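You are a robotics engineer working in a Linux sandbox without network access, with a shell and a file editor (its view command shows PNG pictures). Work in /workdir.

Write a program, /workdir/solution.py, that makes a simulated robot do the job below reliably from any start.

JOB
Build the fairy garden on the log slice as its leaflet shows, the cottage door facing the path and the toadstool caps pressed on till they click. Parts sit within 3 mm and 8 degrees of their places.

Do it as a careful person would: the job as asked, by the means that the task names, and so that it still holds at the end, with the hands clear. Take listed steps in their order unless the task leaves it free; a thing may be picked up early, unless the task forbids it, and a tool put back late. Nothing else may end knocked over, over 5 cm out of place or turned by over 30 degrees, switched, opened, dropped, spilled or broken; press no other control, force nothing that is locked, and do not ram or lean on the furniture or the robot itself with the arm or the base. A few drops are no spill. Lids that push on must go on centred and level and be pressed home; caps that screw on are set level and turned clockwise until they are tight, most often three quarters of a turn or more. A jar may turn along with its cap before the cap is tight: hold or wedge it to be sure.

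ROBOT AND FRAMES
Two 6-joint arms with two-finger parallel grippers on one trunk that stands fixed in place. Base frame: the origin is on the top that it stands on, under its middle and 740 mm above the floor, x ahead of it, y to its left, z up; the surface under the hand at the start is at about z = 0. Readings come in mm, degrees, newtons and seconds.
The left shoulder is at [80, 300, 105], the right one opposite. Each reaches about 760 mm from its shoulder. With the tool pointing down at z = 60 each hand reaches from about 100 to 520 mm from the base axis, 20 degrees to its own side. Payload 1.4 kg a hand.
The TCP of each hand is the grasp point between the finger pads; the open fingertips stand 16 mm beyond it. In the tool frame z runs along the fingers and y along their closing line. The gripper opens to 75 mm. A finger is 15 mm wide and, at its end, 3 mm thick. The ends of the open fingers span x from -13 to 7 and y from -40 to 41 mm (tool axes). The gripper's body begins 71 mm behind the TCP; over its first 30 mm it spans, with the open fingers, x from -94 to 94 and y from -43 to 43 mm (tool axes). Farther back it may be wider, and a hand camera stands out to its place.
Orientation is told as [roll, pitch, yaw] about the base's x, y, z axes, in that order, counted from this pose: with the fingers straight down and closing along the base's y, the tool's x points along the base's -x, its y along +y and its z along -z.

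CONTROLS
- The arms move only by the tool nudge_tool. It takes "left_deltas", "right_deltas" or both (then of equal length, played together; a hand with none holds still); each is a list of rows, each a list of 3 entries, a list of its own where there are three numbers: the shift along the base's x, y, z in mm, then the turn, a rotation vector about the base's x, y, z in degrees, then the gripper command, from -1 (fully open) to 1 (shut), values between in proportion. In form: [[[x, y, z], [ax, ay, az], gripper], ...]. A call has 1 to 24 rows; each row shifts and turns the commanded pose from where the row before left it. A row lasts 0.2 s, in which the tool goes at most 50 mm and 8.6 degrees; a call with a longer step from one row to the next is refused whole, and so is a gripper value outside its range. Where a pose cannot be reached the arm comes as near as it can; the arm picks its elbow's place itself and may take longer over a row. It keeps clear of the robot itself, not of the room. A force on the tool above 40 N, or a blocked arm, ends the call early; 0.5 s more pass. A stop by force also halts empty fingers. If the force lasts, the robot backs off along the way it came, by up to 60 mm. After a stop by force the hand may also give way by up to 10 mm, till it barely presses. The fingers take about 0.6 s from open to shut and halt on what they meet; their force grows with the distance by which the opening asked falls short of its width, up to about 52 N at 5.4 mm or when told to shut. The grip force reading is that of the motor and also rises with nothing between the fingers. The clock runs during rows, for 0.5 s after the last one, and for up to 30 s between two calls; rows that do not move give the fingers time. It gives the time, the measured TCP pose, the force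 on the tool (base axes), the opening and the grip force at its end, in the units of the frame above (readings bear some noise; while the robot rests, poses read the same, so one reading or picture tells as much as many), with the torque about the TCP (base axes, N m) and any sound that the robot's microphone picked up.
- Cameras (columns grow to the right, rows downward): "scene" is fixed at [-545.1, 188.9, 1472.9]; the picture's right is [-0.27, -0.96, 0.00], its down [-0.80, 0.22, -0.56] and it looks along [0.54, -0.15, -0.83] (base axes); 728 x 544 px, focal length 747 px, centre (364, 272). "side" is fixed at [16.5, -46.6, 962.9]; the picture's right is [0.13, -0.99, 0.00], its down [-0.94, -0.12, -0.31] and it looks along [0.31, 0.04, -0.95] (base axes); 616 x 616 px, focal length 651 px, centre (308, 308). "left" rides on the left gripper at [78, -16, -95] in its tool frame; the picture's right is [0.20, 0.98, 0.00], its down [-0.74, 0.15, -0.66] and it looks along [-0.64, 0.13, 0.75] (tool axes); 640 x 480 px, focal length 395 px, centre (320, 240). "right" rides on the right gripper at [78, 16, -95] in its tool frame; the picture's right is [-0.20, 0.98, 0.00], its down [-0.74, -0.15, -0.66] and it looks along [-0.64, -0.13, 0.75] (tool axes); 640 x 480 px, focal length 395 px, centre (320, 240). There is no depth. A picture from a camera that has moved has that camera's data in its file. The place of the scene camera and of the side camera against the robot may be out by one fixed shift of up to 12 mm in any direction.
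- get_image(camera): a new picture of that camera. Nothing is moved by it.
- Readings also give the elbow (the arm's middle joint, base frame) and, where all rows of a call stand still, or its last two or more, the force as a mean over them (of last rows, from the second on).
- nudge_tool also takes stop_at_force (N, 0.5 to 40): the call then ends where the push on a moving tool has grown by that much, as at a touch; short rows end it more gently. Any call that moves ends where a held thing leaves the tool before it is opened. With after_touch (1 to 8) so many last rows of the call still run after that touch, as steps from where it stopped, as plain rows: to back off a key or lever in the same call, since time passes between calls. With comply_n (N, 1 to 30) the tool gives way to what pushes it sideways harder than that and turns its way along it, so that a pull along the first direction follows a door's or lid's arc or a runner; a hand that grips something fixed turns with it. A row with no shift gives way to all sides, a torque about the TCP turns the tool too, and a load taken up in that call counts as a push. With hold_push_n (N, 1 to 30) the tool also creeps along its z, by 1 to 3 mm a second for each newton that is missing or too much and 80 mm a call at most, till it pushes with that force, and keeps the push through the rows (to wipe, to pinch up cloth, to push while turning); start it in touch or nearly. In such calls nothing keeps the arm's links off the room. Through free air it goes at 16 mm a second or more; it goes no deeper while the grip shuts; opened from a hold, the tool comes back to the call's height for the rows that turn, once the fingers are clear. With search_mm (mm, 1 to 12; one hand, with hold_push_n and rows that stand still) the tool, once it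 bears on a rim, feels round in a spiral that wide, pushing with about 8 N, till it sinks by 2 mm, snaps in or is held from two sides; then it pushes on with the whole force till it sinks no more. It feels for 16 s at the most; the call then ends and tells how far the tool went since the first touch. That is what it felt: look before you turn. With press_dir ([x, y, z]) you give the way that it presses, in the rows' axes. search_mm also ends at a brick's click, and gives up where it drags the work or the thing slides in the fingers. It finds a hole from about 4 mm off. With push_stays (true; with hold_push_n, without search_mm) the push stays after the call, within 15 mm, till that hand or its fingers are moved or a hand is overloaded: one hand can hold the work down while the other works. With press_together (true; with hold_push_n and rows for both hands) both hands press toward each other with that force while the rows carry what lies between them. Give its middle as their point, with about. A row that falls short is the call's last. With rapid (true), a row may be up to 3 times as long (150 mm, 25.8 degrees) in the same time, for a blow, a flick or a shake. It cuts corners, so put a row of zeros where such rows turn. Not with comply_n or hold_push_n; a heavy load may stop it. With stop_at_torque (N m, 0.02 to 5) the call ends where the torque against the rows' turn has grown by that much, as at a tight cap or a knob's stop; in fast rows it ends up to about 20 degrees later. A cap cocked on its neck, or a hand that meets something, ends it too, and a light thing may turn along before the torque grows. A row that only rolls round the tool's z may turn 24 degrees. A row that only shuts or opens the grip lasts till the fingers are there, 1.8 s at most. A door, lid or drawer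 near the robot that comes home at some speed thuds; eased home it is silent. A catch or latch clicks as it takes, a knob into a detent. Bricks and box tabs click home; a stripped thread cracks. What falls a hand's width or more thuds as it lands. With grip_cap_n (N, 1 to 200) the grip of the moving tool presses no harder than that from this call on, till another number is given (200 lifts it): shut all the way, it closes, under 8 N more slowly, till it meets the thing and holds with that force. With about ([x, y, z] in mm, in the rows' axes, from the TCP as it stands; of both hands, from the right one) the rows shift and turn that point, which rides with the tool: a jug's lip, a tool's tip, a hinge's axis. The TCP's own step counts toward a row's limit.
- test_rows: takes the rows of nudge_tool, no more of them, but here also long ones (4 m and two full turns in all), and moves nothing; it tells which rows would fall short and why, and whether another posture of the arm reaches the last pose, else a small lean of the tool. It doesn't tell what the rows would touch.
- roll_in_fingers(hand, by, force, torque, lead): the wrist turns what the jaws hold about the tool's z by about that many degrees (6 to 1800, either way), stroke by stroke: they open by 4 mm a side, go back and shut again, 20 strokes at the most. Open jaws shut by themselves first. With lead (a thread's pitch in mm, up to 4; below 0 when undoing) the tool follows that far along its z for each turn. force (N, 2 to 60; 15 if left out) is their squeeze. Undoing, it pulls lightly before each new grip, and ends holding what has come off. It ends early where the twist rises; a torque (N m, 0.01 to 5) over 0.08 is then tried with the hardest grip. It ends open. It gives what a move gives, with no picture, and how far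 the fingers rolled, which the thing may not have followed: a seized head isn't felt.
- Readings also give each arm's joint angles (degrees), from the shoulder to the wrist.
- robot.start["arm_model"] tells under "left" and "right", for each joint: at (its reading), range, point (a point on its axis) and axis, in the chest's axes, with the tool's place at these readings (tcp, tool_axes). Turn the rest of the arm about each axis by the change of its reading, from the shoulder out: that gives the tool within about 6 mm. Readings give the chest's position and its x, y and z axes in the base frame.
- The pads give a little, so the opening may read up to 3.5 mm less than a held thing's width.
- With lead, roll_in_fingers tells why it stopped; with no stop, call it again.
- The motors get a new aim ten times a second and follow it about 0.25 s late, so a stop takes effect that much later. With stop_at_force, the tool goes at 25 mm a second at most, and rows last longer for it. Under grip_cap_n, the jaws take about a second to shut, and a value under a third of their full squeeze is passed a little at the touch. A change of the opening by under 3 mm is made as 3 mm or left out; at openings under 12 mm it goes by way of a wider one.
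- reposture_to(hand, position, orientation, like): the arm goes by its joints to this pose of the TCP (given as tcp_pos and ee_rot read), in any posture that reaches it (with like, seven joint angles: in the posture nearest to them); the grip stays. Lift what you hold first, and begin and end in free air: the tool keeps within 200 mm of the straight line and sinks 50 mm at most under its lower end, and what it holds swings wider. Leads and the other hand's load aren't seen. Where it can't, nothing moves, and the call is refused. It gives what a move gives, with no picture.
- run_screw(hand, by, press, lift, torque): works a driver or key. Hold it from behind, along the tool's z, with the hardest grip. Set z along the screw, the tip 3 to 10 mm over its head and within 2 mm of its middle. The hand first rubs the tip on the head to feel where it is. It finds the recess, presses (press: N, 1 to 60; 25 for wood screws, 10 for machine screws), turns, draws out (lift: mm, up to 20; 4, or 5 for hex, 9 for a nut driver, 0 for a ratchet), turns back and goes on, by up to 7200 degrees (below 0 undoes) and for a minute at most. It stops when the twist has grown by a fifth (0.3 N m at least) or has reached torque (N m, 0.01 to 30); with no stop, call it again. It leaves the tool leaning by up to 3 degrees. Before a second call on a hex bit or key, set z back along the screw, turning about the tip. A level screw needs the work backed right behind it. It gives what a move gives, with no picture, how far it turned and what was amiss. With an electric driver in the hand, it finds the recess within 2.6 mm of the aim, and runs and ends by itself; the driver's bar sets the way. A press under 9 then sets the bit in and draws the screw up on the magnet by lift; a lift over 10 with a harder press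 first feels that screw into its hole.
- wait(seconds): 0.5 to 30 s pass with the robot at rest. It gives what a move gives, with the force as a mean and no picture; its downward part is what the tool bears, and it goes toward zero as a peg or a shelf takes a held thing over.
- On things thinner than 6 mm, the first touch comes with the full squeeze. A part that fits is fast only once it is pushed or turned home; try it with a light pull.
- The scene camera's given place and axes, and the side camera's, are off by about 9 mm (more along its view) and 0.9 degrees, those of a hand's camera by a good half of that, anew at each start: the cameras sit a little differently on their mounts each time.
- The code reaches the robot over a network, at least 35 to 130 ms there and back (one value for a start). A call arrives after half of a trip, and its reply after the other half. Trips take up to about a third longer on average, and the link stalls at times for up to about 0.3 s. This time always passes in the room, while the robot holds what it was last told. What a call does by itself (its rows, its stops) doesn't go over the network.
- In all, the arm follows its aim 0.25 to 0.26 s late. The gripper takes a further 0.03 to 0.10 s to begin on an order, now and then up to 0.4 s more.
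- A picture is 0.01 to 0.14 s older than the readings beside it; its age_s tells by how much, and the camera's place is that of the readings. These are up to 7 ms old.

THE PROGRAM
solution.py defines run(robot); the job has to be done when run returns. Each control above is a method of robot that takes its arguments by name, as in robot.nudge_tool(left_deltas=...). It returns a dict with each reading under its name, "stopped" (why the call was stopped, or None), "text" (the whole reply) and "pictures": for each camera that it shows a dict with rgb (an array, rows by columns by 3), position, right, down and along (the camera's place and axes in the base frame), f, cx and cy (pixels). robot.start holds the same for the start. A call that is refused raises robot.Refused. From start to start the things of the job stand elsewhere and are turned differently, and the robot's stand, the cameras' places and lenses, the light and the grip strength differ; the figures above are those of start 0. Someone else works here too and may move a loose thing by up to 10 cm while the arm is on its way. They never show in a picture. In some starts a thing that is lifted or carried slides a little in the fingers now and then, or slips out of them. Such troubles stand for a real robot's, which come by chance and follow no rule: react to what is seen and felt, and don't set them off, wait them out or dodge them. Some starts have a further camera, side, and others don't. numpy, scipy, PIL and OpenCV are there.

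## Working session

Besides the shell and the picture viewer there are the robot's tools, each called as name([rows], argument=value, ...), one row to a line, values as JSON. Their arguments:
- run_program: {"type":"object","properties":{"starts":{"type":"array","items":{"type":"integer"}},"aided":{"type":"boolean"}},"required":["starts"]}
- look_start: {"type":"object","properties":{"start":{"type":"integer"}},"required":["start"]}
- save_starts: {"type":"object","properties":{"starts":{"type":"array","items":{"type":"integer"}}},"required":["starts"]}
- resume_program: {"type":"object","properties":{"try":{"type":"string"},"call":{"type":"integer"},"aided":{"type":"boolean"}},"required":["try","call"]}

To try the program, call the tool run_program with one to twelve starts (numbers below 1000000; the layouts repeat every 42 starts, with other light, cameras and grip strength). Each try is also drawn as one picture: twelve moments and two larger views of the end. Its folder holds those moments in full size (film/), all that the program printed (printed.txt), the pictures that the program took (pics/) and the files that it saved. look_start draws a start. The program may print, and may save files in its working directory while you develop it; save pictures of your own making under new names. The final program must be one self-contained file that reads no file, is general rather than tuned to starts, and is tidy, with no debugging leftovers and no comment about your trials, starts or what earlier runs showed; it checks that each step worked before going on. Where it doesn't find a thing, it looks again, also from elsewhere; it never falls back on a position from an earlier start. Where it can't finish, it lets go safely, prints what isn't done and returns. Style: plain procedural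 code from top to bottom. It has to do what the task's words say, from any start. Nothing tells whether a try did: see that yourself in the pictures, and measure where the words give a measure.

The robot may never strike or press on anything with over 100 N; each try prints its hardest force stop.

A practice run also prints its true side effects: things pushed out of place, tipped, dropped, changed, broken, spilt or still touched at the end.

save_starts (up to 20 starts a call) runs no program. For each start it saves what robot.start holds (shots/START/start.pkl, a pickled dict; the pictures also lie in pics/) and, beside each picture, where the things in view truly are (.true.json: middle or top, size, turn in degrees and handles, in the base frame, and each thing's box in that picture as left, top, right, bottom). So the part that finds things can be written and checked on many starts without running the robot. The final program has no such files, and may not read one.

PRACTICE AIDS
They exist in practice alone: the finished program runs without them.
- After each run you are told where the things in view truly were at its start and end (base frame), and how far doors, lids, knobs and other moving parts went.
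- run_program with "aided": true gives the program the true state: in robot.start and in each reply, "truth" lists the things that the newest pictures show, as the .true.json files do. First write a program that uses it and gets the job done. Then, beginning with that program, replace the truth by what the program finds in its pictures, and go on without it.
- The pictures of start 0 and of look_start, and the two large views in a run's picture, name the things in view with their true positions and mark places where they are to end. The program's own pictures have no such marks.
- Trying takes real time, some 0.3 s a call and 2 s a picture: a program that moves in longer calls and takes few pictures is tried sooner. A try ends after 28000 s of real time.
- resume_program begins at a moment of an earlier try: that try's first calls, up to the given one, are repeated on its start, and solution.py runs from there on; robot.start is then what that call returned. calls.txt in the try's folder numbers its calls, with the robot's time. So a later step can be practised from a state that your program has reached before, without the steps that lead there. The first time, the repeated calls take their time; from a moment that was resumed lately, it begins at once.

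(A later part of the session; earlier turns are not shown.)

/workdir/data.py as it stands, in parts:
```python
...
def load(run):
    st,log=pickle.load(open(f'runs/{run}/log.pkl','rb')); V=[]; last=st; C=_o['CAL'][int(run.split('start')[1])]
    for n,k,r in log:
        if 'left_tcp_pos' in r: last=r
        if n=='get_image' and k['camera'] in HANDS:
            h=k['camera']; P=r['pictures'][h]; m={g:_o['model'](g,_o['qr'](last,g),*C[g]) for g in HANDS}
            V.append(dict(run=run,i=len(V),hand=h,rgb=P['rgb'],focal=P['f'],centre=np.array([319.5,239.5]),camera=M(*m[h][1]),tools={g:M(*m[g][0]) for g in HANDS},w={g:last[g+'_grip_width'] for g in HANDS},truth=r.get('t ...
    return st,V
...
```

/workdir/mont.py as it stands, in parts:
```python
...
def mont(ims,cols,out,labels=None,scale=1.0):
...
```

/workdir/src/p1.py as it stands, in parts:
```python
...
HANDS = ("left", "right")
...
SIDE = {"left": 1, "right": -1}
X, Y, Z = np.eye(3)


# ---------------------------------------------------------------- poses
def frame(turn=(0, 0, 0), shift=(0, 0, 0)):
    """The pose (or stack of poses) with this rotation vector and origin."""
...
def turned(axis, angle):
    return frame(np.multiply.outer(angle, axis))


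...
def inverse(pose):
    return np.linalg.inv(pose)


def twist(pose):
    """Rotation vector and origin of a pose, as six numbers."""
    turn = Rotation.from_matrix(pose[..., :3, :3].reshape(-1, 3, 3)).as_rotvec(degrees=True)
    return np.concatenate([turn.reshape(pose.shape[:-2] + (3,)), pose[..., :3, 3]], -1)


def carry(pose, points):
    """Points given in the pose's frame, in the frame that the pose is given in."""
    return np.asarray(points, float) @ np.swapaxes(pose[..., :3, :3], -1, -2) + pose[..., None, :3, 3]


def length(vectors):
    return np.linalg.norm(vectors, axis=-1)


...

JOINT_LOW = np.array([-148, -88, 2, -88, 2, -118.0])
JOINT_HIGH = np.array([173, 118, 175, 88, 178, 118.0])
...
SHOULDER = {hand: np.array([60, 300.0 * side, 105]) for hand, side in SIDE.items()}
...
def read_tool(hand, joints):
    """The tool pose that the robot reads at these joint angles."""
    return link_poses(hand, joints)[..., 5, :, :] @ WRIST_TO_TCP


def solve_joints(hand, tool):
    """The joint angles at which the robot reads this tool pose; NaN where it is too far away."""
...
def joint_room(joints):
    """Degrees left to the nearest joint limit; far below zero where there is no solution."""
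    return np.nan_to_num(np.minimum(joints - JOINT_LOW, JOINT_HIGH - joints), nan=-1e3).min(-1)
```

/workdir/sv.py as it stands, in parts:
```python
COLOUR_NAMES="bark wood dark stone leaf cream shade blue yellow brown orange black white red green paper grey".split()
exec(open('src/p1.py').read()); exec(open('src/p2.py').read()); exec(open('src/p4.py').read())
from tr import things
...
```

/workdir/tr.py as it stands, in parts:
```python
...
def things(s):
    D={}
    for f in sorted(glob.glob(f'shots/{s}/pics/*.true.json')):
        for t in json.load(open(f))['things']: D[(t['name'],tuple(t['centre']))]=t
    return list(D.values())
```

View /workdir/v/a.png

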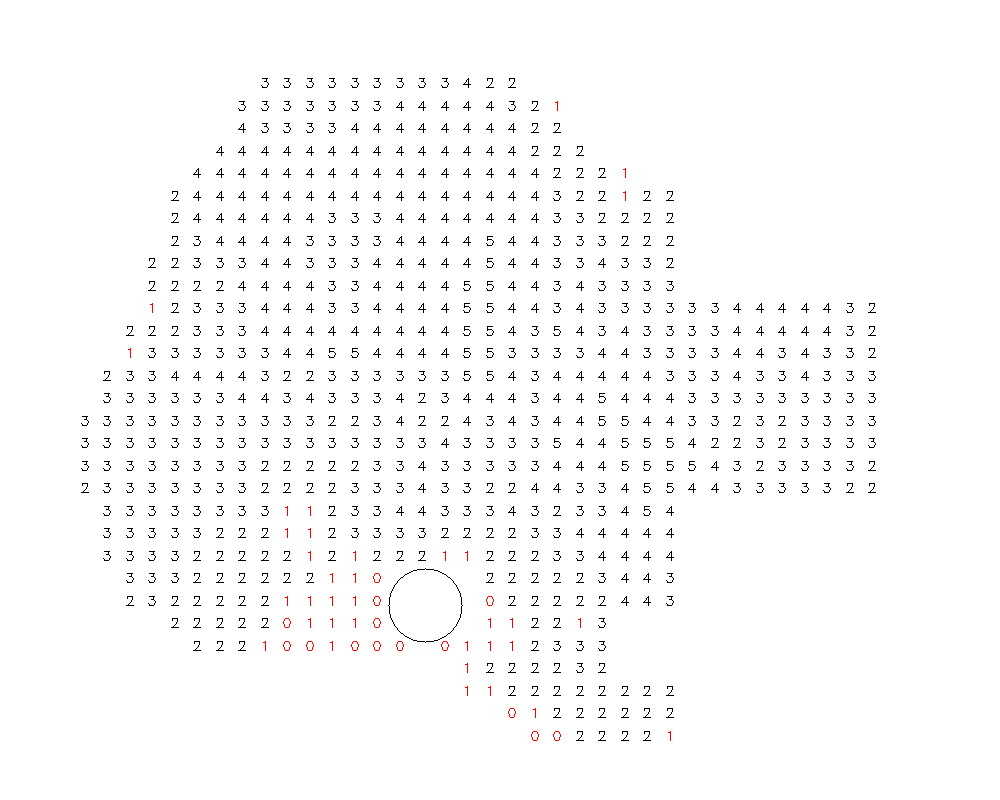

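```bash
cd /workdir; python - <<'E'
s=open('src/p1.py').read()
s=s.replace('X, Y, Z = np.eye(3)\n','X, Y, Z = np.eye(3)\nDOWN = np.diag([-1.0, 1, -1, 1])\n').replace("[-148, -88, 2, -88, 2, -118.0]","[-148, -88, 20, -88, 2, -118.0]")
open('src/p1.py','w').write(s)
E
cat > src/dev.py <<'E'


# ---- development wrapper
import pickle, time, traceback
class Logged:
    def __init__(self, robot):
        self.robot, self.log, self.Refused = robot, [], robot.Refused
        self.start = {k: v for k, v in robot.start.items() if k != "truth"}
    def __getattr__(self, name):
        def call(**kw):
            try:
                r = getattr(self.robot, name)(**kw)
            except self.Refused as e:
                self.log.append((name, kw, str(e))); raise
            self.log.append((name, kw, {**r, "pictures": {c: {k: v for k, v in p.items() if k != "rgb"} for c, p in r.get("pictures", {}).items()}}))
            NOW[:] = [r.get("time_s", NOW[0]), len(self.log)]
            return {k: v for k, v in r.items() if k != "truth"}
        return call
NOW = [0, 0]
def say(*a):
    with open("say.txt", "a") as f:
        print("%d %.0fs" % (NOW[1], NOW[0]), *[np.round(x, 2).tolist() if isinstance(x, (np.ndarray, float, np.floating)) else x for x in a], file=f)
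plain_run = run
def run(robot):
    logged = Logged(robot)
    try:
        plain_run(logged)
    except Exception:
        say(traceback.format_exc()); print(traceback.format_exc()[-600:])
    say("cpu", time.process_time())
    pickle.dump(({**robot.start, "pictures": {}}, logged.log), open("log.pkl", "wb"))
E
cat > src/sv_only.py <<'E'
SURVEY = np.array([(-10, -40, 90, 85, 75, 80), (-45, -35, 90, 85, 90, 90), (-50, -25, 95, 85, 35, 110),
                   (-110, -30, 95, 85, 50, 110), (-60, -40, 95, 85, 80, 105), (20, -35, 85, 85, 85, 95),
                   (30, -40, 90, 85, 100, 110), (45, -35, 90, 85, 75, 95), (60, -35, 95, 85, 65, 105),
                   (85, -40, 90, 85, 90, 95), (-20, -35, 90, 85, 105, -95)])
def read_pose(reply, hand):
    turn = Rotation.from_euler("xyz", reply[hand + "_ee_rot"], degrees=True).as_rotvec(degrees=True)
    return frame(turn, reply[hand + "_tcp_pos"]) @ DOWN
def raised(hand, joints):
    place = read_tool(hand, joints)[:3, 3]
    return solve_joints(hand, frame(-SIDE[hand] * joints[0] * Z, (*place[:2], 310)) @ turned(Y, -38) @ DOWN)
def go(job, hand, goal):
    start = solve_joints(hand, read_pose(job["reply"], hand))
    T = read_tool(hand, np.linspace(start, goal, 50)); d = twist(inverse(T[:-1]) @ T[1:])
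    n = int(max(length(d[:, :3]).max() * 49 / 7.5, length(d[:, 3:]).max() * 49 / 35)) + 1
    T = read_tool(hand, np.linspace(start, goal, n + 1))
    rows = [[s.tolist(), t.tolist(), -1] for s, t in zip(np.diff(T[:, :3, 3], axis=0), twist(T[1:] @ inverse(T[:-1]))[:, :3])] + [[[0, 0, 0], [0, 0, 0], -1]]
    while rows:
        job["reply"] = r = job["robot"].nudge_tool(**{hand + "_deltas": rows[:24]}); rows = rows[24:]
        if r["stopped"] or any("reach" in k for k in r): say(hand, goal, r["text"][:300])
def run(robot):
    job = {"robot": robot, "reply": robot.start}
    for hand in HANDS:
        go(job, hand, raised(hand, solve_joints(hand, read_pose(job["reply"], hand))))
        go(job, hand, np.array([-10, -35, 95, 80, 90, 0.]))
    for hand in HANDS:
        for joints in SURVEY:
            go(job, hand, joints); robot.get_image(camera=hand)
        go(job, hand, np.array([-20, -35, 95, 80, 90, 0.]))
E
cat src/p1.py src/sv_only.py src/dev.py > solution.py
python - <<'E'
exec(open('solution.py').read())
for s in range(42):
    st=pickle.load(open(f'shots/{s}/start.pkl','rb')); o=[]
    for h in HANDS:
        q=solve_joints(h,read_pose(st,h)); q1=raised(h,q); T=read_tool(h,np.linspace(q,q1,20)); T2=read_tool(h,np.linspace(q1,[-10,-35,95,80,90,0],20))
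        o+=[q[[0,4,5]].round().tolist(),round(length(T[0,:2,3]-SHOULDER[h][:2])),round(joint_room(q1)),round(length(T[:,:2,3]-T[0,:2,3]).max()),round(T2[:,2,3].min())]
    if s<6 or min(o[2],o[7])<3 or max(o[3],o[8])>25 or max(abs(o[0][2]),abs(o[5][2]))>5: print(s,o)
for a,b in zip(SURVEY,SURVEY[1:]): print(carry(read_tool('left',np.linspace(a,b,20)),[(0,40,16),(0,-40,16),(100,0,-90)])[...,2].min().round(),end=' ')
E
```

```text
0 [[0.0, 90.0, 0.0], 246, 8, 17, 283, [0.0, 90.0, 1.0], 338, 11, 14, 283]
1 [[-51.0, 91.0, -51.0], 263, 8, 14, 283, [0.0, 90.0, -0.0], 248, 8, 7, 283]
2 [[0.0, 90.0, 0.0], 336, 11, 15, 283, [-62.0, 90.0, -62.0], 351, 10, 10, 283]
3 [[0.0, 90.0, 0.0], 338, 11, 14, 283, [-55.0, 91.0, -55.0], 262, 8, 13, 283]
4 [[0.0, 90.0, 0.0], 334, 11, 15, 283, [0.0, 90.0, 1.0], 338, 11, 14, 283]
5 [[0.0, 90.0, 0.0], 338, 11, 15, 283, [0.0, 90.0, 0.0], 338, 11, 14, 283]
8 [[-42.0, 91.0, -42.0], 266, 9, 16, 283, [0.0, 90.0, 0.0], 338, 11, 14, 283]
14 [[-56.0, 90.0, -56.0], 354, 10, 12, 283, [12.0, 90.0, 12.0], 338, 11, 14, 283]
17 [[0.0, 90.0, 0.0], 338, 11, 14, 283, [11.0, 90.0, 11.0], 246, 8, 17, 283]
31 [[0.0, 90.0, 0.0], 337, 11, 15, 283, [-55.0, 90.0, -55.0], 262, 8, 14, 283]
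37 [[0.0, 90.0, 0.0], 338, 11, 15, 283, [-43.0, 91.0, -43.0], 266, 9, 15, 283]
289.0 288.0 326.0 292.0 292.0 309.0 304.0 302.0 299.0 281.0 
```

```bash
cd /workdir; python - <<'E'
s=open('src/sv_only.py').read()
s=s.replace("    return solve_joints(hand, frame(-SIDE[hand] * joints[0] * Z, (*place[:2], 310)) @ turned(Y, -38) @ DOWN)","    return np.append(solve_joints(hand, frame(-SIDE[hand] * joints[0] * Z, (*place[:2], 315)) @ turned(Y, -38) @ DOWN)[:5], joints[5])")
open('src/sv_only.py','w').write(s)
E
cat src/p1.py src/sv_only.py src/dev.py > solution.py
```

```text
(no output)
```

run_program(starts=[0,1,2,3,4,14,17,19,21,24,30,34], aided=true)

```text
start 0: the program ran to its end; ended at 73 s after 50 calls; force stops 0; side effects: none; picture: runs/011_start0/film.png
truly, at the start (base frame, mm): log slice middle [363.0, -84.0, 23.0], turned -56.0 degrees; fairy cottage middle [476.0, -293.0, 30.0], turned 48.0 degrees; cottage roof middle [607.0, -352.0, 19.0], turned -43.0 degrees; chimney pot middle [233.0, 115.0, 17.0], turned 80.0 degrees; toy lantern middle [37.0, 93.0, 49.0], turned -45.0 degrees; toadstool stem middle [-10.0, -94.0, 24.0], turned 31.0 degrees; toadstool stem middle [200.0, 42.0, 24.0], turned -34.0 degrees; toadstool stem middle [165.0, 210.0, 24.0], turned -149.0 degrees; picket fence middle [551.0, -245.0, 31.0], turned -39.0 degrees; picket fence middle [579.0, -211.0, 31.0], turned -39.0 degrees; rose arch middle [606.0, -177.0, 50.0], turned -39.0 degrees; toadstool cap middle [134.0, 118.0, 10.0], turned 97.0 degrees; toadstool cap middle [120.0, -178.0, 10.0], turned -88.0 degrees; toadstool cap middle [267.0, 181.0, 10.0], turned 80.0 degrees; fence holder middle [579.0, -211.0, 10.0], turned -39.0 degrees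; fairy garden leaflet middle [529.0, 151.0, 133.0], turned -49.0 degrees
truly, at the end (base frame, mm): log slice middle [363.0, -84.0, 23.0], turned -56.0 degrees; fairy cottage middle [476.0, -293.0, 30.0], turned 48.0 degrees; cottage roof middle [607.0, -352.0, 19.0], turned -43.0 degrees; chimney pot middle [233.0, 115.0, 17.0], turned 80.0 degrees; toy lantern middle [37.0, 93.0, 49.0], turned -45.0 degrees; toadstool stem middle [-10.0, -94.0, 24.0], turned 31.0 degrees; toadstool stem middle [200.0, 42.0, 24.0], turned -34.0 degrees; toadstool stem middle [165.0, 210.0, 24.0], turned -149.0 degrees; picket fence middle [551.0, -245.0, 31.0], turned -39.0 degrees; picket fence middle [579.0, -211.0, 31.0], turned -39.0 degrees; rose arch middle [606.0, -177.0, 50.0], turned -39.0 degrees; toadstool cap middle [134.0, 118.0, 10.0], turned 97.0 degrees; toadstool cap middle [120.0, -178.0, 10.0], turned -88.0 degrees; toadstool cap middle [267.0, 181.0, 10.0], turned 80.0 degrees; handle bar middle [-76.0, 404.0, 32.0], turned -39.0 degrees; fairy garden leaflet middle [529.0, 151.0, 133.0], turned -49.0 degrees

start 1: the program ran to its end; ended at 71 s after 50 calls; force stops 0; side effects: none; picture: runs/011_start1/film.png
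truly, at the start (base frame, mm): log slice middle [304.0, 60.0, 23.0], turned -140.0 degrees; fairy cottage middle [-7.0, -138.0, 30.0], turned 86.0 degrees; cottage roof middle [29.0, 148.0, 19.0], turned -51.0 degrees; chimney pot middle [488.0, 224.0, 17.0], turned 34.0 degrees; toy lantern middle [476.0, 386.0, 49.0], turned -137.0 degrees; toadstool stem middle [252.0, 230.0, 24.0], turned 59.0 degrees; toadstool stem middle [524.0, 119.0, 24.0], turned 66.0 degrees; toadstool stem middle [524.0, 323.0, 24.0], turned -64.0 degrees; picket fence middle [143.0, -80.0, 31.0], turned -147.0 degrees; picket fence middle [167.0, -117.0, 31.0], turned -147.0 degrees; rose arch middle [192.0, -154.0, 50.0], turned -147.0 degrees; toadstool cap middle [557.0, 177.0, 10.0], turned 31.0 degrees; toadstool cap middle [260.0, 402.0, 10.0], turned 178.0 degrees; toadstool cap middle [389.0, 482.0, 10.0], turned 88.0 degrees; fairy garden leaflet middle [472.0, -215.0, 133.0], turned -136.0 degrees; fence holder middle [167.0, -117.0, 10.0], turned -147.0 degrees
truly, at the end (base frame, mm): log slice middle [304.0, 60.0, 23.0], turned -140.0 degrees; fairy cottage middle [-7.0, -138.0, 30.0], turned 86.0 degrees; cottage roof middle [29.0, 148.0, 19.0], turned -51.0 degrees; chimney pot middle [488.0, 224.0, 17.0], turned 34.0 degrees; toy lantern middle [476.0, 386.0, 49.0], turned -137.0 degrees; toadstool stem middle [252.0, 230.0, 24.0], turned 59.0 degrees; toadstool stem middle [524.0, 119.0, 24.0], turned 66.0 degrees; toadstool stem middle [524.0, 323.0, 24.0], turned -64.0 degrees; picket fence middle [143.0, -80.0, 31.0], turned -147.0 degrees; picket fence middle [167.0, -117.0, 31.0], turned -147.0 degrees; rose arch middle [192.0, -154.0, 50.0], turned -147.0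 degrees; toadstool cap middle [557.0, 177.0, 10.0], turned 31.0 degrees; toadstool cap middle [260.0, 402.0, 10.0], turned 178.0 degrees; toadstool cap middle [389.0, 482.0, 10.0], turned 88.0 degrees; peg holder middle [415.0, 329.0, 10.0], turned -137.0 degrees; fairy garden leaflet middle [472.0, -215.0, 133.0], turned -136.0 degrees

start 2: the program ran to its end; ended at 74 s after 50 calls; force stops 0; side effects: none; picture: runs/011_start2/film.png
truly, at the start (base frame, mm): log slice middle [365.0, -254.0, 23.0], turned -87.0 degrees; fairy cottage middle [144.0, -455.0, 30.0], turned -132.0 degrees; cottage roof middle [547.0, -495.0, 19.0], turned -120.0 degrees; chimney pot middle [178.0, -246.0, 17.0], turned 164.0 degrees; toy lantern middle [95.0, 45.0, 49.0], turned -59.0 degrees; toadstool stem middle [346.0, -90.0, 24.0], turned 14.0 degrees; toadstool stem middle [271.0, 7.0, 24.0], turned 66.0 degrees; toadstool stem middle [310.0, -436.0, 24.0], turned -156.0 degrees; picket fence middle [300.0, -541.0, 31.0], turned -95.0 degrees; picket fence middle [343.0, -545.0, 31.0], turned -95.0 degrees; rose arch middle [387.0, -549.0, 50.0], turned -95.0 degrees; toadstool cap middle [177.0, 144.0, 10.0], turned 58.0 degrees; toadstool cap middle [457.0, -17.0, 10.0], turned -114.0 degrees; toadstool cap middle [319.0, 83.0, 10.0], turned 88.0 degrees; handle bar middle [382.0, 390.0, 32.0], turned -84.0 degrees; fence holder middle [343.0, -545.0, 10.0], turned -95.0 degrees
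truly, at the end (base frame, mm): log slice middle [365.0, -254.0, 23.0], turned -87.0 degrees; fairy cottage middle [144.0, -455.0, 30.0], turned -132.0 degrees; cottage roof middle [547.0, -495.0, 19.0], turned -120.0 degrees; chimney pot middle [178.0, -246.0, 17.0], turned 164.0 degrees; toy lantern middle [95.0, 45.0, 49.0], turned -59.0 degrees; toadstool stem middle [346.0, -90.0, 24.0], turned 14.0 degrees; toadstool stem middle [271.0, 7.0, 24.0], turned 66.0 degrees; toadstool stem middle [310.0, -436.0, 24.0], turned -156.0 degrees; picket fence middle [300.0, -541.0, 31.0], turned -95.0 degrees; picket fence middle [343.0, -545.0, 31.0], turned -95.0 degrees; rose arch middle [387.0, -549.0, 50.0], turned -95.0 degrees; toadstool cap middle [177.0, 144.0, 10.0], turned 58.0 degrees; toadstool cap middle [457.0, -17.0, 10.0], turned -114.0 degrees; toadstool cap middle [319.0, 83.0, 10.0], turned 88.0 degrees; thumb nut middle [292.0, 370.0, 7.0], turned -90.0 degrees; thumb nut middle [292.0, 450.0, 7.0], turned -90.0 degrees

start 3: the program ran to its end; ended at 71 s after 50 calls; force stops 0; side effects: none; picture: runs/011_start3/film.png
truly, at the start (base frame, mm): log slice middle [304.0, -253.0, 23.0], turned -94.0 degrees; fairy cottage middle [132.0, -374.0, 30.0], turned -104.0 degrees; cottage roof middle [100.0, -620.0, 19.0], turned 9.0 degrees; chimney pot middle [297.0, -8.0, 17.0], turned 93.0 degrees; toy lantern middle [118.0, 55.0, 49.0], turned -87.0 degrees; toadstool stem middle [427.0, -21.0, 24.0], turned 82.0 degrees; toadstool stem middle [390.0, -52.0, 24.0], turned 0.0 degrees; toadstool stem middle [292.0, -79.0, 24.0], turned 39.0 degrees; picket fence middle [305.0, -534.0, 31.0], turned -86.0 degrees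; picket fence middle [349.0, -531.0, 31.0], turned -86.0 degrees; rose arch middle [393.0, -528.0, 50.0], turned -86.0 degrees; toadstool cap middle [502.0, 65.0, 10.0], turned -152.0 degrees; toadstool cap middle [353.0, 192.0, 10.0], turned -133.0 degrees; toadstool cap middle [247.0, 202.0, 10.0], turned 87.0 degrees; handle bar middle [382.0, 390.0, 32.0], turned -84.0 degrees; thumb nut middle [292.0, 370.0, 7.0], turned -90.0 degrees
truly, at the end (base frame, mm): log slice middle [304.0, -253.0, 23.0], turned -94.0 degrees; fairy cottage middle [132.0, -374.0, 30.0], turned -104.0 degrees; cottage roof middle [100.0, -620.0, 19.0], turned 9.0 degrees; chimney pot middle [297.0, -8.0, 17.0], turned 93.0 degrees; toy lantern middle [118.0, 55.0, 49.0], turned -87.0 degrees; toadstool stem middle [427.0, -21.0, 24.0], turned 82.0 degrees; toadstool stem middle [390.0, -52.0, 24.0], turned 0.0 degrees; toadstool stem middle [292.0, -79.0, 24.0], turned 39.0 degrees; picket fence middle [305.0, -534.0, 31.0], turned -86.0 degrees; picket fence middle [349.0, -531.0, 31.0], turned -86.0 degrees; rose arch middle [393.0, -528.0, 50.0], turned -86.0 degrees; toadstool cap middle [502.0, 65.0, 10.0], turned -152.0 degrees; toadstool cap middle [353.0, 192.0, 10.0], turned -133.0 degrees; toadstool cap middle [247.0, 202.0, 10.0], turned 87.0 degrees; thumb nut middle [292.0, 370.0, 7.0], turned -90.0 degrees; thumb nut middle [292.0, 450.0, 7.0], turned -90.0 degrees

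start 4: the program ran to its end; ended at 75 s after 50 calls; force stops 0; side effects: none; picture: runs/011_start4/film.png
truly, at the start (base frame, mm): log slice middle [351.0, 27.0, 23.0], turned -84.0 degrees; fairy cottage middle [41.0, -123.0, 30.0], turned -57.0 degrees; cottage roof middle [162.0, -113.0, 19.0], turned 79.0 degrees; chimney pot middle [312.0, 220.0, 17.0], turned -80.0 degrees; toy lantern middle [230.0, 392.0, 49.0], turned -91.0 degrees; toadstool stem middle [166.0, 374.0, 8.0], turned -78.0 degrees; toadstool stem middle [241.0, 489.0, 24.0], turned 66.0 degrees; toadstool stem middle [162.0, 188.0, 24.0], turned -94.0 degrees; picket fence middle [405.0, -173.0, 31.0], turned -102.0 degrees; picket fence middle [448.0, -182.0, 31.0], turned -102.0 degrees; rose arch middle [492.0, -192.0, 50.0], turned -102.0 degrees; toadstool cap middle [123.0, -19.0, 10.0], turned 100.0 degrees; toadstool cap middle [345.0, 266.0, 10.0], turned 83.0 degrees; toadstool cap middle [391.0, 212.0, 10.0], turned 103.0 degrees; fence holder middle [448.0, -182.0, 10.0], turned -102.0 degrees; peg holder middle [228.0, 308.0, 10.0], turned -91.0 degrees
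truly, at the end (base frame, mm): log slice middle [351.0, 27.0, 23.0], turned -84.0 degrees; fairy cottage middle [41.0, -123.0, 30.0], turned -57.0 degrees; cottage roof middle [162.0, -113.0, 19.0], turned 79.0 degrees; chimney pot middle [312.0, 220.0, 17.0], turned -80.0 degrees; toy lantern middle [230.0, 392.0, 49.0], turned -91.0 degrees; toadstool stem middle [166.0, 374.0, 8.0], turned -78.0 degrees; toadstool stem middle [241.0, 489.0, 24.0], turned 66.0 degrees; toadstool stem middle [162.0, 188.0, 24.0], turned -94.0 degrees; picket fence middle [405.0, -173.0, 31.0], turned -102.0 degrees; picket fence middle [448.0, -182.0, 31.0], turned -102.0 degrees; rose arch middle [492.0, -192.0, 50.0], turned -102.0 degrees; toadstool cap middle [123.0, -19.0, 10.0], turned 100.0 degrees; toadstool cap middle [345.0, 266.0, 10.0], turned 83.0 degrees; toadstool cap middle [391.0, 212.0, 10.0], turned 103.0 degrees; peg holder middle [228.0, 308.0, 10.0], turned -91.0 degrees; fence holder middle [448.0, -182.0, 10.0], turned -102.0 degrees

start 14: the program ran to its end; ended at 71 s after 50 calls; force stops 0; side effects: none; picture: runs/011_start14/film.png
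truly, at the start (base frame, mm): log slice middle [307.0, 127.0, 23.0], turned -134.0 degrees; fairy cottage middle [240.0, -134.0, 30.0], turned 151.0 degrees; cottage roof middle [46.0, 141.0, 19.0], turned 89.0 degrees; chimney pot middle [471.0, 225.0, 17.0], turned 141.0 degrees; toy lantern middle [517.0, 483.0, 49.0], turned -133.0 degrees; toadstool stem middle [375.0, 290.0, 24.0], turned 23.0 degrees; toadstool stem middle [469.0, 299.0, 24.0], turned 159.0 degrees; toadstool stem middle [292.0, 479.0, 24.0], turned -34.0 degrees; picket fence middle [97.0, -40.0, 31.0], turned -130.0 degrees; picket fence middle [131.0, -68.0, 31.0], turned -130.0 degrees; rose arch middle [165.0, -96.0, 50.0], turned -130.0 degrees; toadstool cap middle [337.0, 570.0, 10.0], turned -20.0 degrees; toadstool cap middle [566.0, 213.0, 10.0], turned -114.0 degrees; toadstool cap middle [578.0, 349.0, 10.0], turned -39.0 degrees; fence holder middle [131.0, -68.0, 10.0], turned -130.0 degrees; peg holder middle [460.0, 421.0, 10.0], turned -133.0 degrees
truly, at the end (base frame, mm): log slice middle [307.0, 127.0, 23.0], turned -134.0 degrees; fairy cottage middle [240.0, -134.0, 30.0], turned 151.0 degrees; cottage roof middle [46.0, 141.0, 19.0], turned 89.0 degrees; chimney pot middle [471.0, 225.0, 17.0], turned 141.0 degrees; toy lantern middle [517.0, 483.0, 49.0], turned -133.0 degrees; toadstool stem middle [375.0, 290.0, 24.0], turned 23.0 degrees; toadstool stem middle [469.0, 299.0, 24.0], turned 159.0 degrees; toadstool stem middle [292.0, 479.0, 24.0], turned -34.0 degrees; picket fence middle [97.0, -40.0, 31.0], turned -130.0 degrees; picket fence middle [131.0, -68.0, 31.0], turned -130.0 degrees; rose arch middle [165.0, -96.0, 50.0], turned -130.0 degrees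; toadstool cap middle [337.0, 570.0, 10.0], turned -20.0 degrees; toadstool cap middle [566.0, 213.0, 10.0], turned -114.0 degrees; toadstool cap middle [578.0, 349.0, 10.0], turned -39.0 degrees; peg holder middle [460.0, 421.0, 10.0], turned -133.0 degrees; fence holder middle [131.0, -68.0, 10.0], turned -130.0 degrees

start 17: the program ran to its end; ended at 70 s after 50 calls; force stops 0; side effects: none; picture: runs/011_start17/film.png
truly, at the start (base frame, mm): log slice middle [387.0, 129.0, 23.0], turned 137.0 degrees; fairy cottage middle [134.0, 176.0, 30.0], turned 55.0 degrees; cottage roof middle [112.0, 32.0, 19.0], turned -40.0 degrees; chimney pot middle [688.0, 456.0, 17.0], turned 160.0 degrees; toy lantern middle [588.0, 457.0, 49.0], turned -135.0 degrees; toadstool stem middle [431.0, 404.0, 24.0], turned -89.0 degrees; toadstool stem middle [356.0, 502.0, 24.0], turned 136.0 degrees; toadstool stem middle [260.0, 310.0, 24.0], turned 91.0 degrees; picket fence middle [185.0, -38.0, 31.0], turned -114.0 degrees; picket fence middle [225.0, -57.0, 31.0], turned -114.0 degrees; rose arch middle [265.0, -75.0, 50.0], turned -114.0 degrees; toadstool cap middle [552.0, 205.0, 10.0], turned -91.0 degrees; toadstool cap middle [663.0, 234.0, 10.0], turned 170.0 degrees; toadstool cap middle [764.0, 423.0, 10.0], turned 33.0 degrees; peg holder middle [528.0, 398.0, 10.0], turned -135.0 degrees; fence holder middle [225.0, -57.0, 10.0], turned -114.0 degrees
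truly, at the end (base frame, mm): log slice middle [387.0, 129.0, 23.0], turned 137.0 degrees; fairy cottage middle [134.0, 176.0, 30.0], turned 55.0 degrees; cottage roof middle [112.0, 32.0, 19.0], turned -40.0 degrees; chimney pot middle [688.0, 456.0, 17.0], turned 160.0 degrees; toy lantern middle [588.0, 457.0, 49.0], turned -135.0 degrees; toadstool stem middle [431.0, 404.0, 24.0], turned -89.0 degrees; toadstool stem middle [356.0, 502.0, 24.0], turned 136.0 degrees; toadstool stem middle [260.0, 310.0, 24.0], turned 91.0 degrees; picket fence middle [185.0, -38.0, 31.0], turned -114.0 degrees; picket fence middle [225.0, -57.0, 31.0], turned -114.0 degrees; rose arch middle [265.0, -75.0, 50.0], turned -114.0 degrees; toadstool cap middle [552.0, 205.0, 10.0], turned -91.0 degrees; toadstool cap middle [663.0, 234.0, 10.0], turned 170.0 degrees; toadstool cap middle [764.0, 423.0, 10.0], turned 33.0 degrees; fence holder middle [225.0, -57.0, 10.0], turned -114.0 degrees; pump barrel middle [-143.0, -360.0, 67.0], turned -135.0 degrees

start 19: the program ran to its end; ended at 73 s after 50 calls; force stops 0; side effects: none; picture: runs/011_start19/film.png
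truly, at the start (base frame, mm): log slice middle [222.0, -77.0, 23.0], turned -25.0 degrees; fairy cottage middle [439.0, -209.0, 30.0], turned 118.0 degrees; cottage roof middle [249.0, -351.0, 19.0], turned 92.0 degrees; chimney pot middle [411.0, 249.0, 17.0], turned -138.0 degrees; toy lantern middle [255.0, 301.0, 49.0], turned -90.0 degrees; toadstool stem middle [334.0, 212.0, 24.0], turned -49.0 degrees; toadstool stem middle [126.0, 233.0, 24.0], turned -166.0 degrees; toadstool stem middle [190.0, 219.0, 8.0], turned 92.0 degrees; picket fence middle [341.0, -304.0, 31.0], turned -97.0 degrees; picket fence middle [384.0, -309.0, 31.0], turned -97.0 degrees; rose arch middle [428.0, -315.0, 50.0], turned -97.0 degrees; toadstool cap middle [416.0, -18.0, 10.0], turned 8.0 degrees; toadstool cap middle [413.0, 175.0, 10.0], turned 119.0 degrees; toadstool cap middle [57.0, 163.0, 10.0], turned 157.0 degrees; fence holder middle [384.0, -309.0, 10.0], turned -97.0 degrees; peg holder middle [255.0, 217.0, 10.0], turned -90.0 degrees
truly, at the end (base frame, mm): log slice middle [222.0, -77.0, 23.0], turned -25.0 degrees; fairy cottage middle [439.0, -209.0, 30.0], turned 118.0 degrees; cottage roof middle [249.0, -351.0, 19.0], turned 92.0 degrees; chimney pot middle [411.0, 249.0, 17.0], turned -138.0 degrees; toy lantern middle [255.0, 301.0, 49.0], turned -90.0 degrees; toadstool stem middle [334.0, 212.0, 24.0], turned -49.0 degrees; toadstool stem middle [126.0, 233.0, 24.0], turned -166.0 degrees; toadstool stem middle [190.0, 219.0, 8.0], turned 92.0 degrees; picket fence middle [341.0, -304.0, 31.0], turned -97.0 degrees; picket fence middle [384.0, -309.0, 31.0], turned -97.0 degrees; rose arch middle [428.0, -315.0, 50.0], turned -97.0 degrees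; toadstool cap middle [416.0, -18.0, 10.0], turned 8.0 degrees; toadstool cap middle [413.0, 175.0, 10.0], turned 119.0 degrees; toadstool cap middle [57.0, 163.0, 10.0], turned 157.0 degrees; peg holder middle [255.0, 217.0, 10.0], turned -90.0 degrees; fence holder middle [384.0, -309.0, 10.0], turned -97.0 degrees

start 21: the program ran to its end; ended at 74 s after 50 calls; force stops 0; side effects: none; picture: runs/011_start21/film.png
truly, at the start (base frame, mm): log slice middle [361.0, 234.0, 23.0], turned 88.0 degrees; fairy cottage middle [173.0, 289.0, 30.0], turned 18.0 degrees; cottage roof middle [83.0, 122.0, 19.0], turned -71.0 degrees; chimney pot middle [300.0, 650.0, 17.0], turned -85.0 degrees; toy lantern middle [239.0, 579.0, 49.0], turned -92.0 degrees; toadstool stem middle [70.0, 616.0, 24.0], turned -64.0 degrees; toadstool stem middle [252.0, 686.0, 24.0], turned -10.0 degrees; toadstool stem middle [390.0, 564.0, 24.0], turned 1.0 degrees; picket fence middle [320.0, 20.0, 31.0], turned -105.0 degrees; picket fence middle [363.0, 9.0, 31.0], turned -105.0 degrees; rose arch middle [405.0, -3.0, 50.0], turned -105.0 degrees; toadstool cap middle [164.0, 381.0, 10.0], turned -172.0 degrees; toadstool cap middle [326.0, 453.0, 10.0], turned 168.0 degrees; toadstool cap middle [406.0, 437.0, 10.0], turned -11.0 degrees; pump barrel middle [303.0, -506.0, 67.0], turned -90.0 degrees; fairy garden leaflet middle [635.0, 213.0, 133.0], turned -90.0 degrees
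truly, at the end (base frame, mm): log slice middle [361.0, 234.0, 23.0], turned 88.0 degrees; fairy cottage middle [173.0, 289.0, 30.0], turned 18.0 degrees; cottage roof middle [83.0, 122.0, 19.0], turned -71.0 degrees; chimney pot middle [300.0, 650.0, 17.0], turned -85.0 degrees; toy lantern middle [239.0, 579.0, 49.0], turned -92.0 degrees; toadstool stem middle [70.0, 616.0, 24.0], turned -64.0 degrees; toadstool stem middle [252.0, 686.0, 24.0], turned -10.0 degrees; toadstool stem middle [390.0, 564.0, 24.0], turned 1.0 degrees; picket fence middle [320.0, 20.0, 31.0], turned -105.0 degrees; picket fence middle [363.0, 9.0, 31.0], turned -105.0 degrees; rose arch middle [405.0, -3.0, 50.0], turned -105.0 degrees; toadstool cap middle [164.0, 381.0, 10.0], turned -172.0 degrees; toadstool cap middle [326.0, 453.0, 10.0], turned 168.0 degrees; toadstool cap middle [406.0, 437.0, 10.0], turned -11.0 degrees; pump barrel middle [303.0, -506.0, 67.0], turned -90.0 degrees; peg holder middle [237.0, 495.0, 10.0], turned -92.0 degrees

start 24: the program ran to its end; ended at 72 s after 50 calls; force stops 0; side effects: none; picture: runs/011_start24/film.png
truly, at the start (base frame, mm): log slice middle [423.0, 153.0, 23.0], turned -135.0 degrees; fairy cottage middle [133.0, 70.0, 30.0], turned 52.0 degrees; cottage roof middle [264.0, 57.0, 19.0], turned -129.0 degrees; chimney pot middle [338.0, 409.0, 8.0], turned -95.0 degrees; toy lantern middle [448.0, 549.0, 49.0], turned -113.0 degrees; toadstool stem middle [611.0, 363.0, 24.0], turned -147.0 degrees; toadstool stem middle [291.0, 313.0, 24.0], turned 102.0 degrees; toadstool stem middle [733.0, 268.0, 24.0], turned -65.0 degrees; picket fence middle [239.0, -67.0, 31.0], turned -152.0 degrees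; picket fence middle [259.0, -106.0, 31.0], turned -152.0 degrees; rose arch middle [280.0, -145.0, 50.0], turned -152.0 degrees; toadstool cap middle [713.0, 372.0, 10.0], turned -100.0 degrees; toadstool cap middle [535.0, 581.0, 10.0], turned -7.0 degrees; toadstool cap middle [528.0, 347.0, 10.0], turned -19.0 degrees; peg holder middle [416.0, 471.0, 10.0], turned -113.0 degrees; fence holder middle [259.0, -106.0, 10.0], turned -152.0 degrees
truly, at the end (base frame, mm): log slice middle [423.0, 153.0, 23.0], turned -135.0 degrees; fairy cottage middle [133.0, 70.0, 30.0], turned 52.0 degrees; cottage roof middle [264.0, 57.0, 19.0], turned -129.0 degrees; chimney pot middle [338.0, 409.0, 8.0], turned -95.0 degrees; toy lantern middle [448.0, 549.0, 49.0], turned -113.0 degrees; toadstool stem middle [611.0, 363.0, 24.0], turned -147.0 degrees; toadstool stem middle [291.0, 313.0, 24.0], turned 102.0 degrees; toadstool stem middle [733.0, 268.0, 24.0], turned -65.0 degrees; picket fence middle [239.0, -67.0, 31.0], turned -152.0 degrees; picket fence middle [259.0, -106.0, 31.0], turned -152.0 degrees; rose arch middle [280.0, -145.0, 50.0], turned -152.0 degrees; toadstool cap middle [713.0, 372.0, 10.0], turned -100.0 degrees; toadstool cap middle [535.0, 581.0, 10.0], turned -7.0 degrees; toadstool cap middle [528.0, 347.0, 10.0], turned -19.0 degrees; peg holder middle [416.0, 471.0, 10.0], turned -113.0 degrees; fence holder middle [259.0, -106.0, 10.0], turned -152.0 degrees

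start 30: the program ran to its end; ended at 75 s after 50 calls; force stops 0; side effects: none; picture: runs/011_start30/film.png
truly, at the start (base frame, mm): log slice middle [409.0, 140.0, 23.0], turned -132.0 degrees; fairy cottage middle [189.0, 298.0, 30.0], turned -101.0 degrees; cottage roof middle [213.0, -215.0, 19.0], turned -139.0 degrees; chimney pot middle [499.0, 266.0, 17.0], turned -18.0 degrees; toy lantern middle [588.0, 457.0, 49.0], turned -135.0 degrees; toadstool stem middle [598.0, 549.0, 24.0], turned -123.0 degrees; toadstool stem middle [528.0, 237.0, 24.0], turned -86.0 degrees; toadstool stem middle [208.0, 167.0, 24.0], turned 95.0 degrees; picket fence middle [229.0, -35.0, 31.0], turned -136.0 degrees; picket fence middle [259.0, -66.0, 31.0], turned -136.0 degrees; rose arch middle [290.0, -98.0, 50.0], turned -136.0 degrees; toadstool cap middle [389.0, 412.0, 10.0], turned -37.0 degrees; toadstool cap middle [516.0, 494.0, 10.0], turned 86.0 degrees; toadstool cap middle [638.0, 320.0, 10.0], turned -177.0 degrees; peg holder middle [528.0, 398.0, 10.0], turned -135.0 degrees; fence holder middle [259.0, -66.0, 10.0], turned -136.0 degrees
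truly, at the end (base frame, mm): log slice middle [409.0, 140.0, 23.0], turned -132.0 degrees; fairy cottage middle [189.0, 298.0, 30.0], turned -101.0 degrees; cottage roof middle [213.0, -215.0, 19.0], turned -139.0 degrees; chimney pot middle [499.0, 266.0, 17.0], turned -18.0 degrees; toy lantern middle [588.0, 457.0, 49.0], turned -135.0 degrees; toadstool stem middle [598.0, 549.0, 24.0], turned -123.0 degrees; toadstool stem middle [528.0, 237.0, 24.0], turned -86.0 degrees; toadstool stem middle [208.0, 167.0, 24.0], turned 95.0 degrees; picket fence middle [229.0, -35.0, 31.0], turned -136.0 degrees; picket fence middle [259.0, -66.0, 31.0], turned -136.0 degrees; rose arch middle [290.0, -98.0, 50.0], turned -136.0 degrees; toadstool cap middle [389.0, 412.0, 10.0], turned -37.0 degrees; toadstool cap middle [516.0, 494.0, 10.0], turned 86.0 degrees; toadstool cap middle [638.0, 320.0, 10.0], turned -177.0 degrees; pump barrel middle [-143.0, -360.0, 67.0], turned -135.0 degrees; fence holder middle [259.0, -66.0, 10.0], turned -136.0 degrees

start 34: the program ran to its end; ended at 74 s after 50 calls; force stops 0; side effects: none; picture: runs/011_start34/film.png
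truly, at the start (base frame, mm): log slice middle [325.0, 21.0, 23.0], turned -94.0 degrees; fairy cottage middle [224.0, -339.0, 30.0], turned -29.0 degrees; cottage roof middle [238.0, -166.0, 19.0], turned 110.0 degrees; chimney pot middle [173.0, 196.0, 27.0], turned -144.0 degrees; toy lantern middle [190.0, 364.0, 49.0], turned -95.0 degrees; toadstool stem middle [391.0, 358.0, 24.0], turned 29.0 degrees; toadstool stem middle [451.0, 312.0, 24.0], turned -118.0 degrees; toadstool stem middle [183.0, 425.0, 24.0], turned -20.0 degrees; picket fence middle [350.0, -226.0, 31.0], turned -55.0 degrees; picket fence middle [386.0, -201.0, 31.0], turned -55.0 degrees; rose arch middle [422.0, -175.0, 50.0], turned -55.0 degrees; toadstool cap middle [317.0, 244.0, 10.0], turned 127.0 degrees; toadstool cap middle [453.0, 396.0, 10.0], turned -83.0 degrees; toadstool cap middle [395.0, 245.0, 10.0], turned 29.0 degrees; fence holder middle [386.0, -201.0, 10.0], turned -55.0 degrees; peg holder middle [182.0, 280.0, 10.0], turned -95.0 degrees
truly, at the end (base frame, mm): log slice middle [325.0, 21.0, 23.0], turned -94.0 degrees; fairy cottage middle [224.0, -339.0, 30.0], turned -29.0 degrees; cottage roof middle [238.0, -166.0, 19.0], turned 110.0 degrees; chimney pot middle [173.0, 196.0, 27.0], turned -144.0 degrees; toy lantern middle [190.0, 364.0, 49.0], turned -95.0 degrees; toadstool stem middle [391.0, 358.0, 24.0], turned 29.0 degrees; toadstool stem middle [451.0, 312.0, 24.0], turned -118.0 degrees; toadstool stem middle [183.0, 425.0, 24.0], turned -20.0 degrees; picket fence middle [350.0, -226.0, 31.0], turned -55.0 degrees; picket fence middle [386.0, -201.0, 31.0], turned -55.0 degrees; rose arch middle [422.0, -175.0, 50.0], turned -55.0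 degrees; toadstool cap middle [317.0, 244.0, 10.0], turned 127.0 degrees; toadstool cap middle [453.0, 396.0, 10.0], turned -83.0 degrees; toadstool cap middle [395.0, 245.0, 10.0], turned 29.0 degrees; peg holder middle [182.0, 280.0, 10.0], turned -95.0 degrees; fence holder middle [386.0, -201.0, 10.0], turned -55.0 degrees
```

```bash
cd /workdir; cat runs/011_*/say.txt | grep -v cpu | head; cat > dl.py <<'E'
import pickle,glob,numpy as np,cv2,json
from scipy.spatial.transform import Rotation
KIND={'log slice':'slice','fairy cottage':'cottage','cottage roof':'roof','chimney pot':'pot','toy lantern':'lantern','toadstool stem':'stem','picket fence':'fence','rose arch':'arch','toadstool cap':'cap','fence holder':'fence holder','peg holder':'peg holder'}
def load(run):
    st,log=pickle.load(open(f'runs/{run}/log.pkl','rb')); F=iter(sorted(f for f in glob.glob(f'runs/{run}/pics/*.png') if '/000_' not in f))
    for n,k,r in log:
        if n=='get_image': r['pictures'][k['camera']]['rgb']=np.ascontiguousarray(cv2.imread(next(F))[...,::-1])
    return st,log
def truth0(run):
    from tr import things
    s=int(run.split('start')[1]); D={}
    st,log=pickle.load(open(f'runs/{run}/log.pkl','rb'))
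    for T in [st.get('truth',[])]+[r.get('truth',[]) for n,k,r in log[:50] if n=='get_image']+[things(s%42)]:
        for t in T:
            if t['name'] in KIND and not any(u['name']==t['name'] and np.hypot(*(np.array(u['centre'])-t['centre'])[:2])<6 for u in D.values()): D[len(D)]=t
    return list(D.values())
E
python - <<'E'
from dl import *; from mont import mont
st,log=load('011_start19'); ims=[r['pictures'][k['camera']]['rgb'] for n,k,r in log if n=='get_image']
mont(ims,6,'v/a.png',range(22),.52)
print([t for t in truth0('011_start19') if t['tilt']][0])
print([r for n,k,r in log if n=='get_image'][0].keys())
E
```

```text
{'name': 'toadstool stem', 'centre': [190.0, 219.0, 8.0], 'size': [17.0, 17.0, 47.0], 'yaw': 92.0, 'tilt': 93, 'foot_top_z': [-5.0, 21.0]}
dict_keys(['stopped', 'text', 'taken', 'truth', 'pictures'])
```

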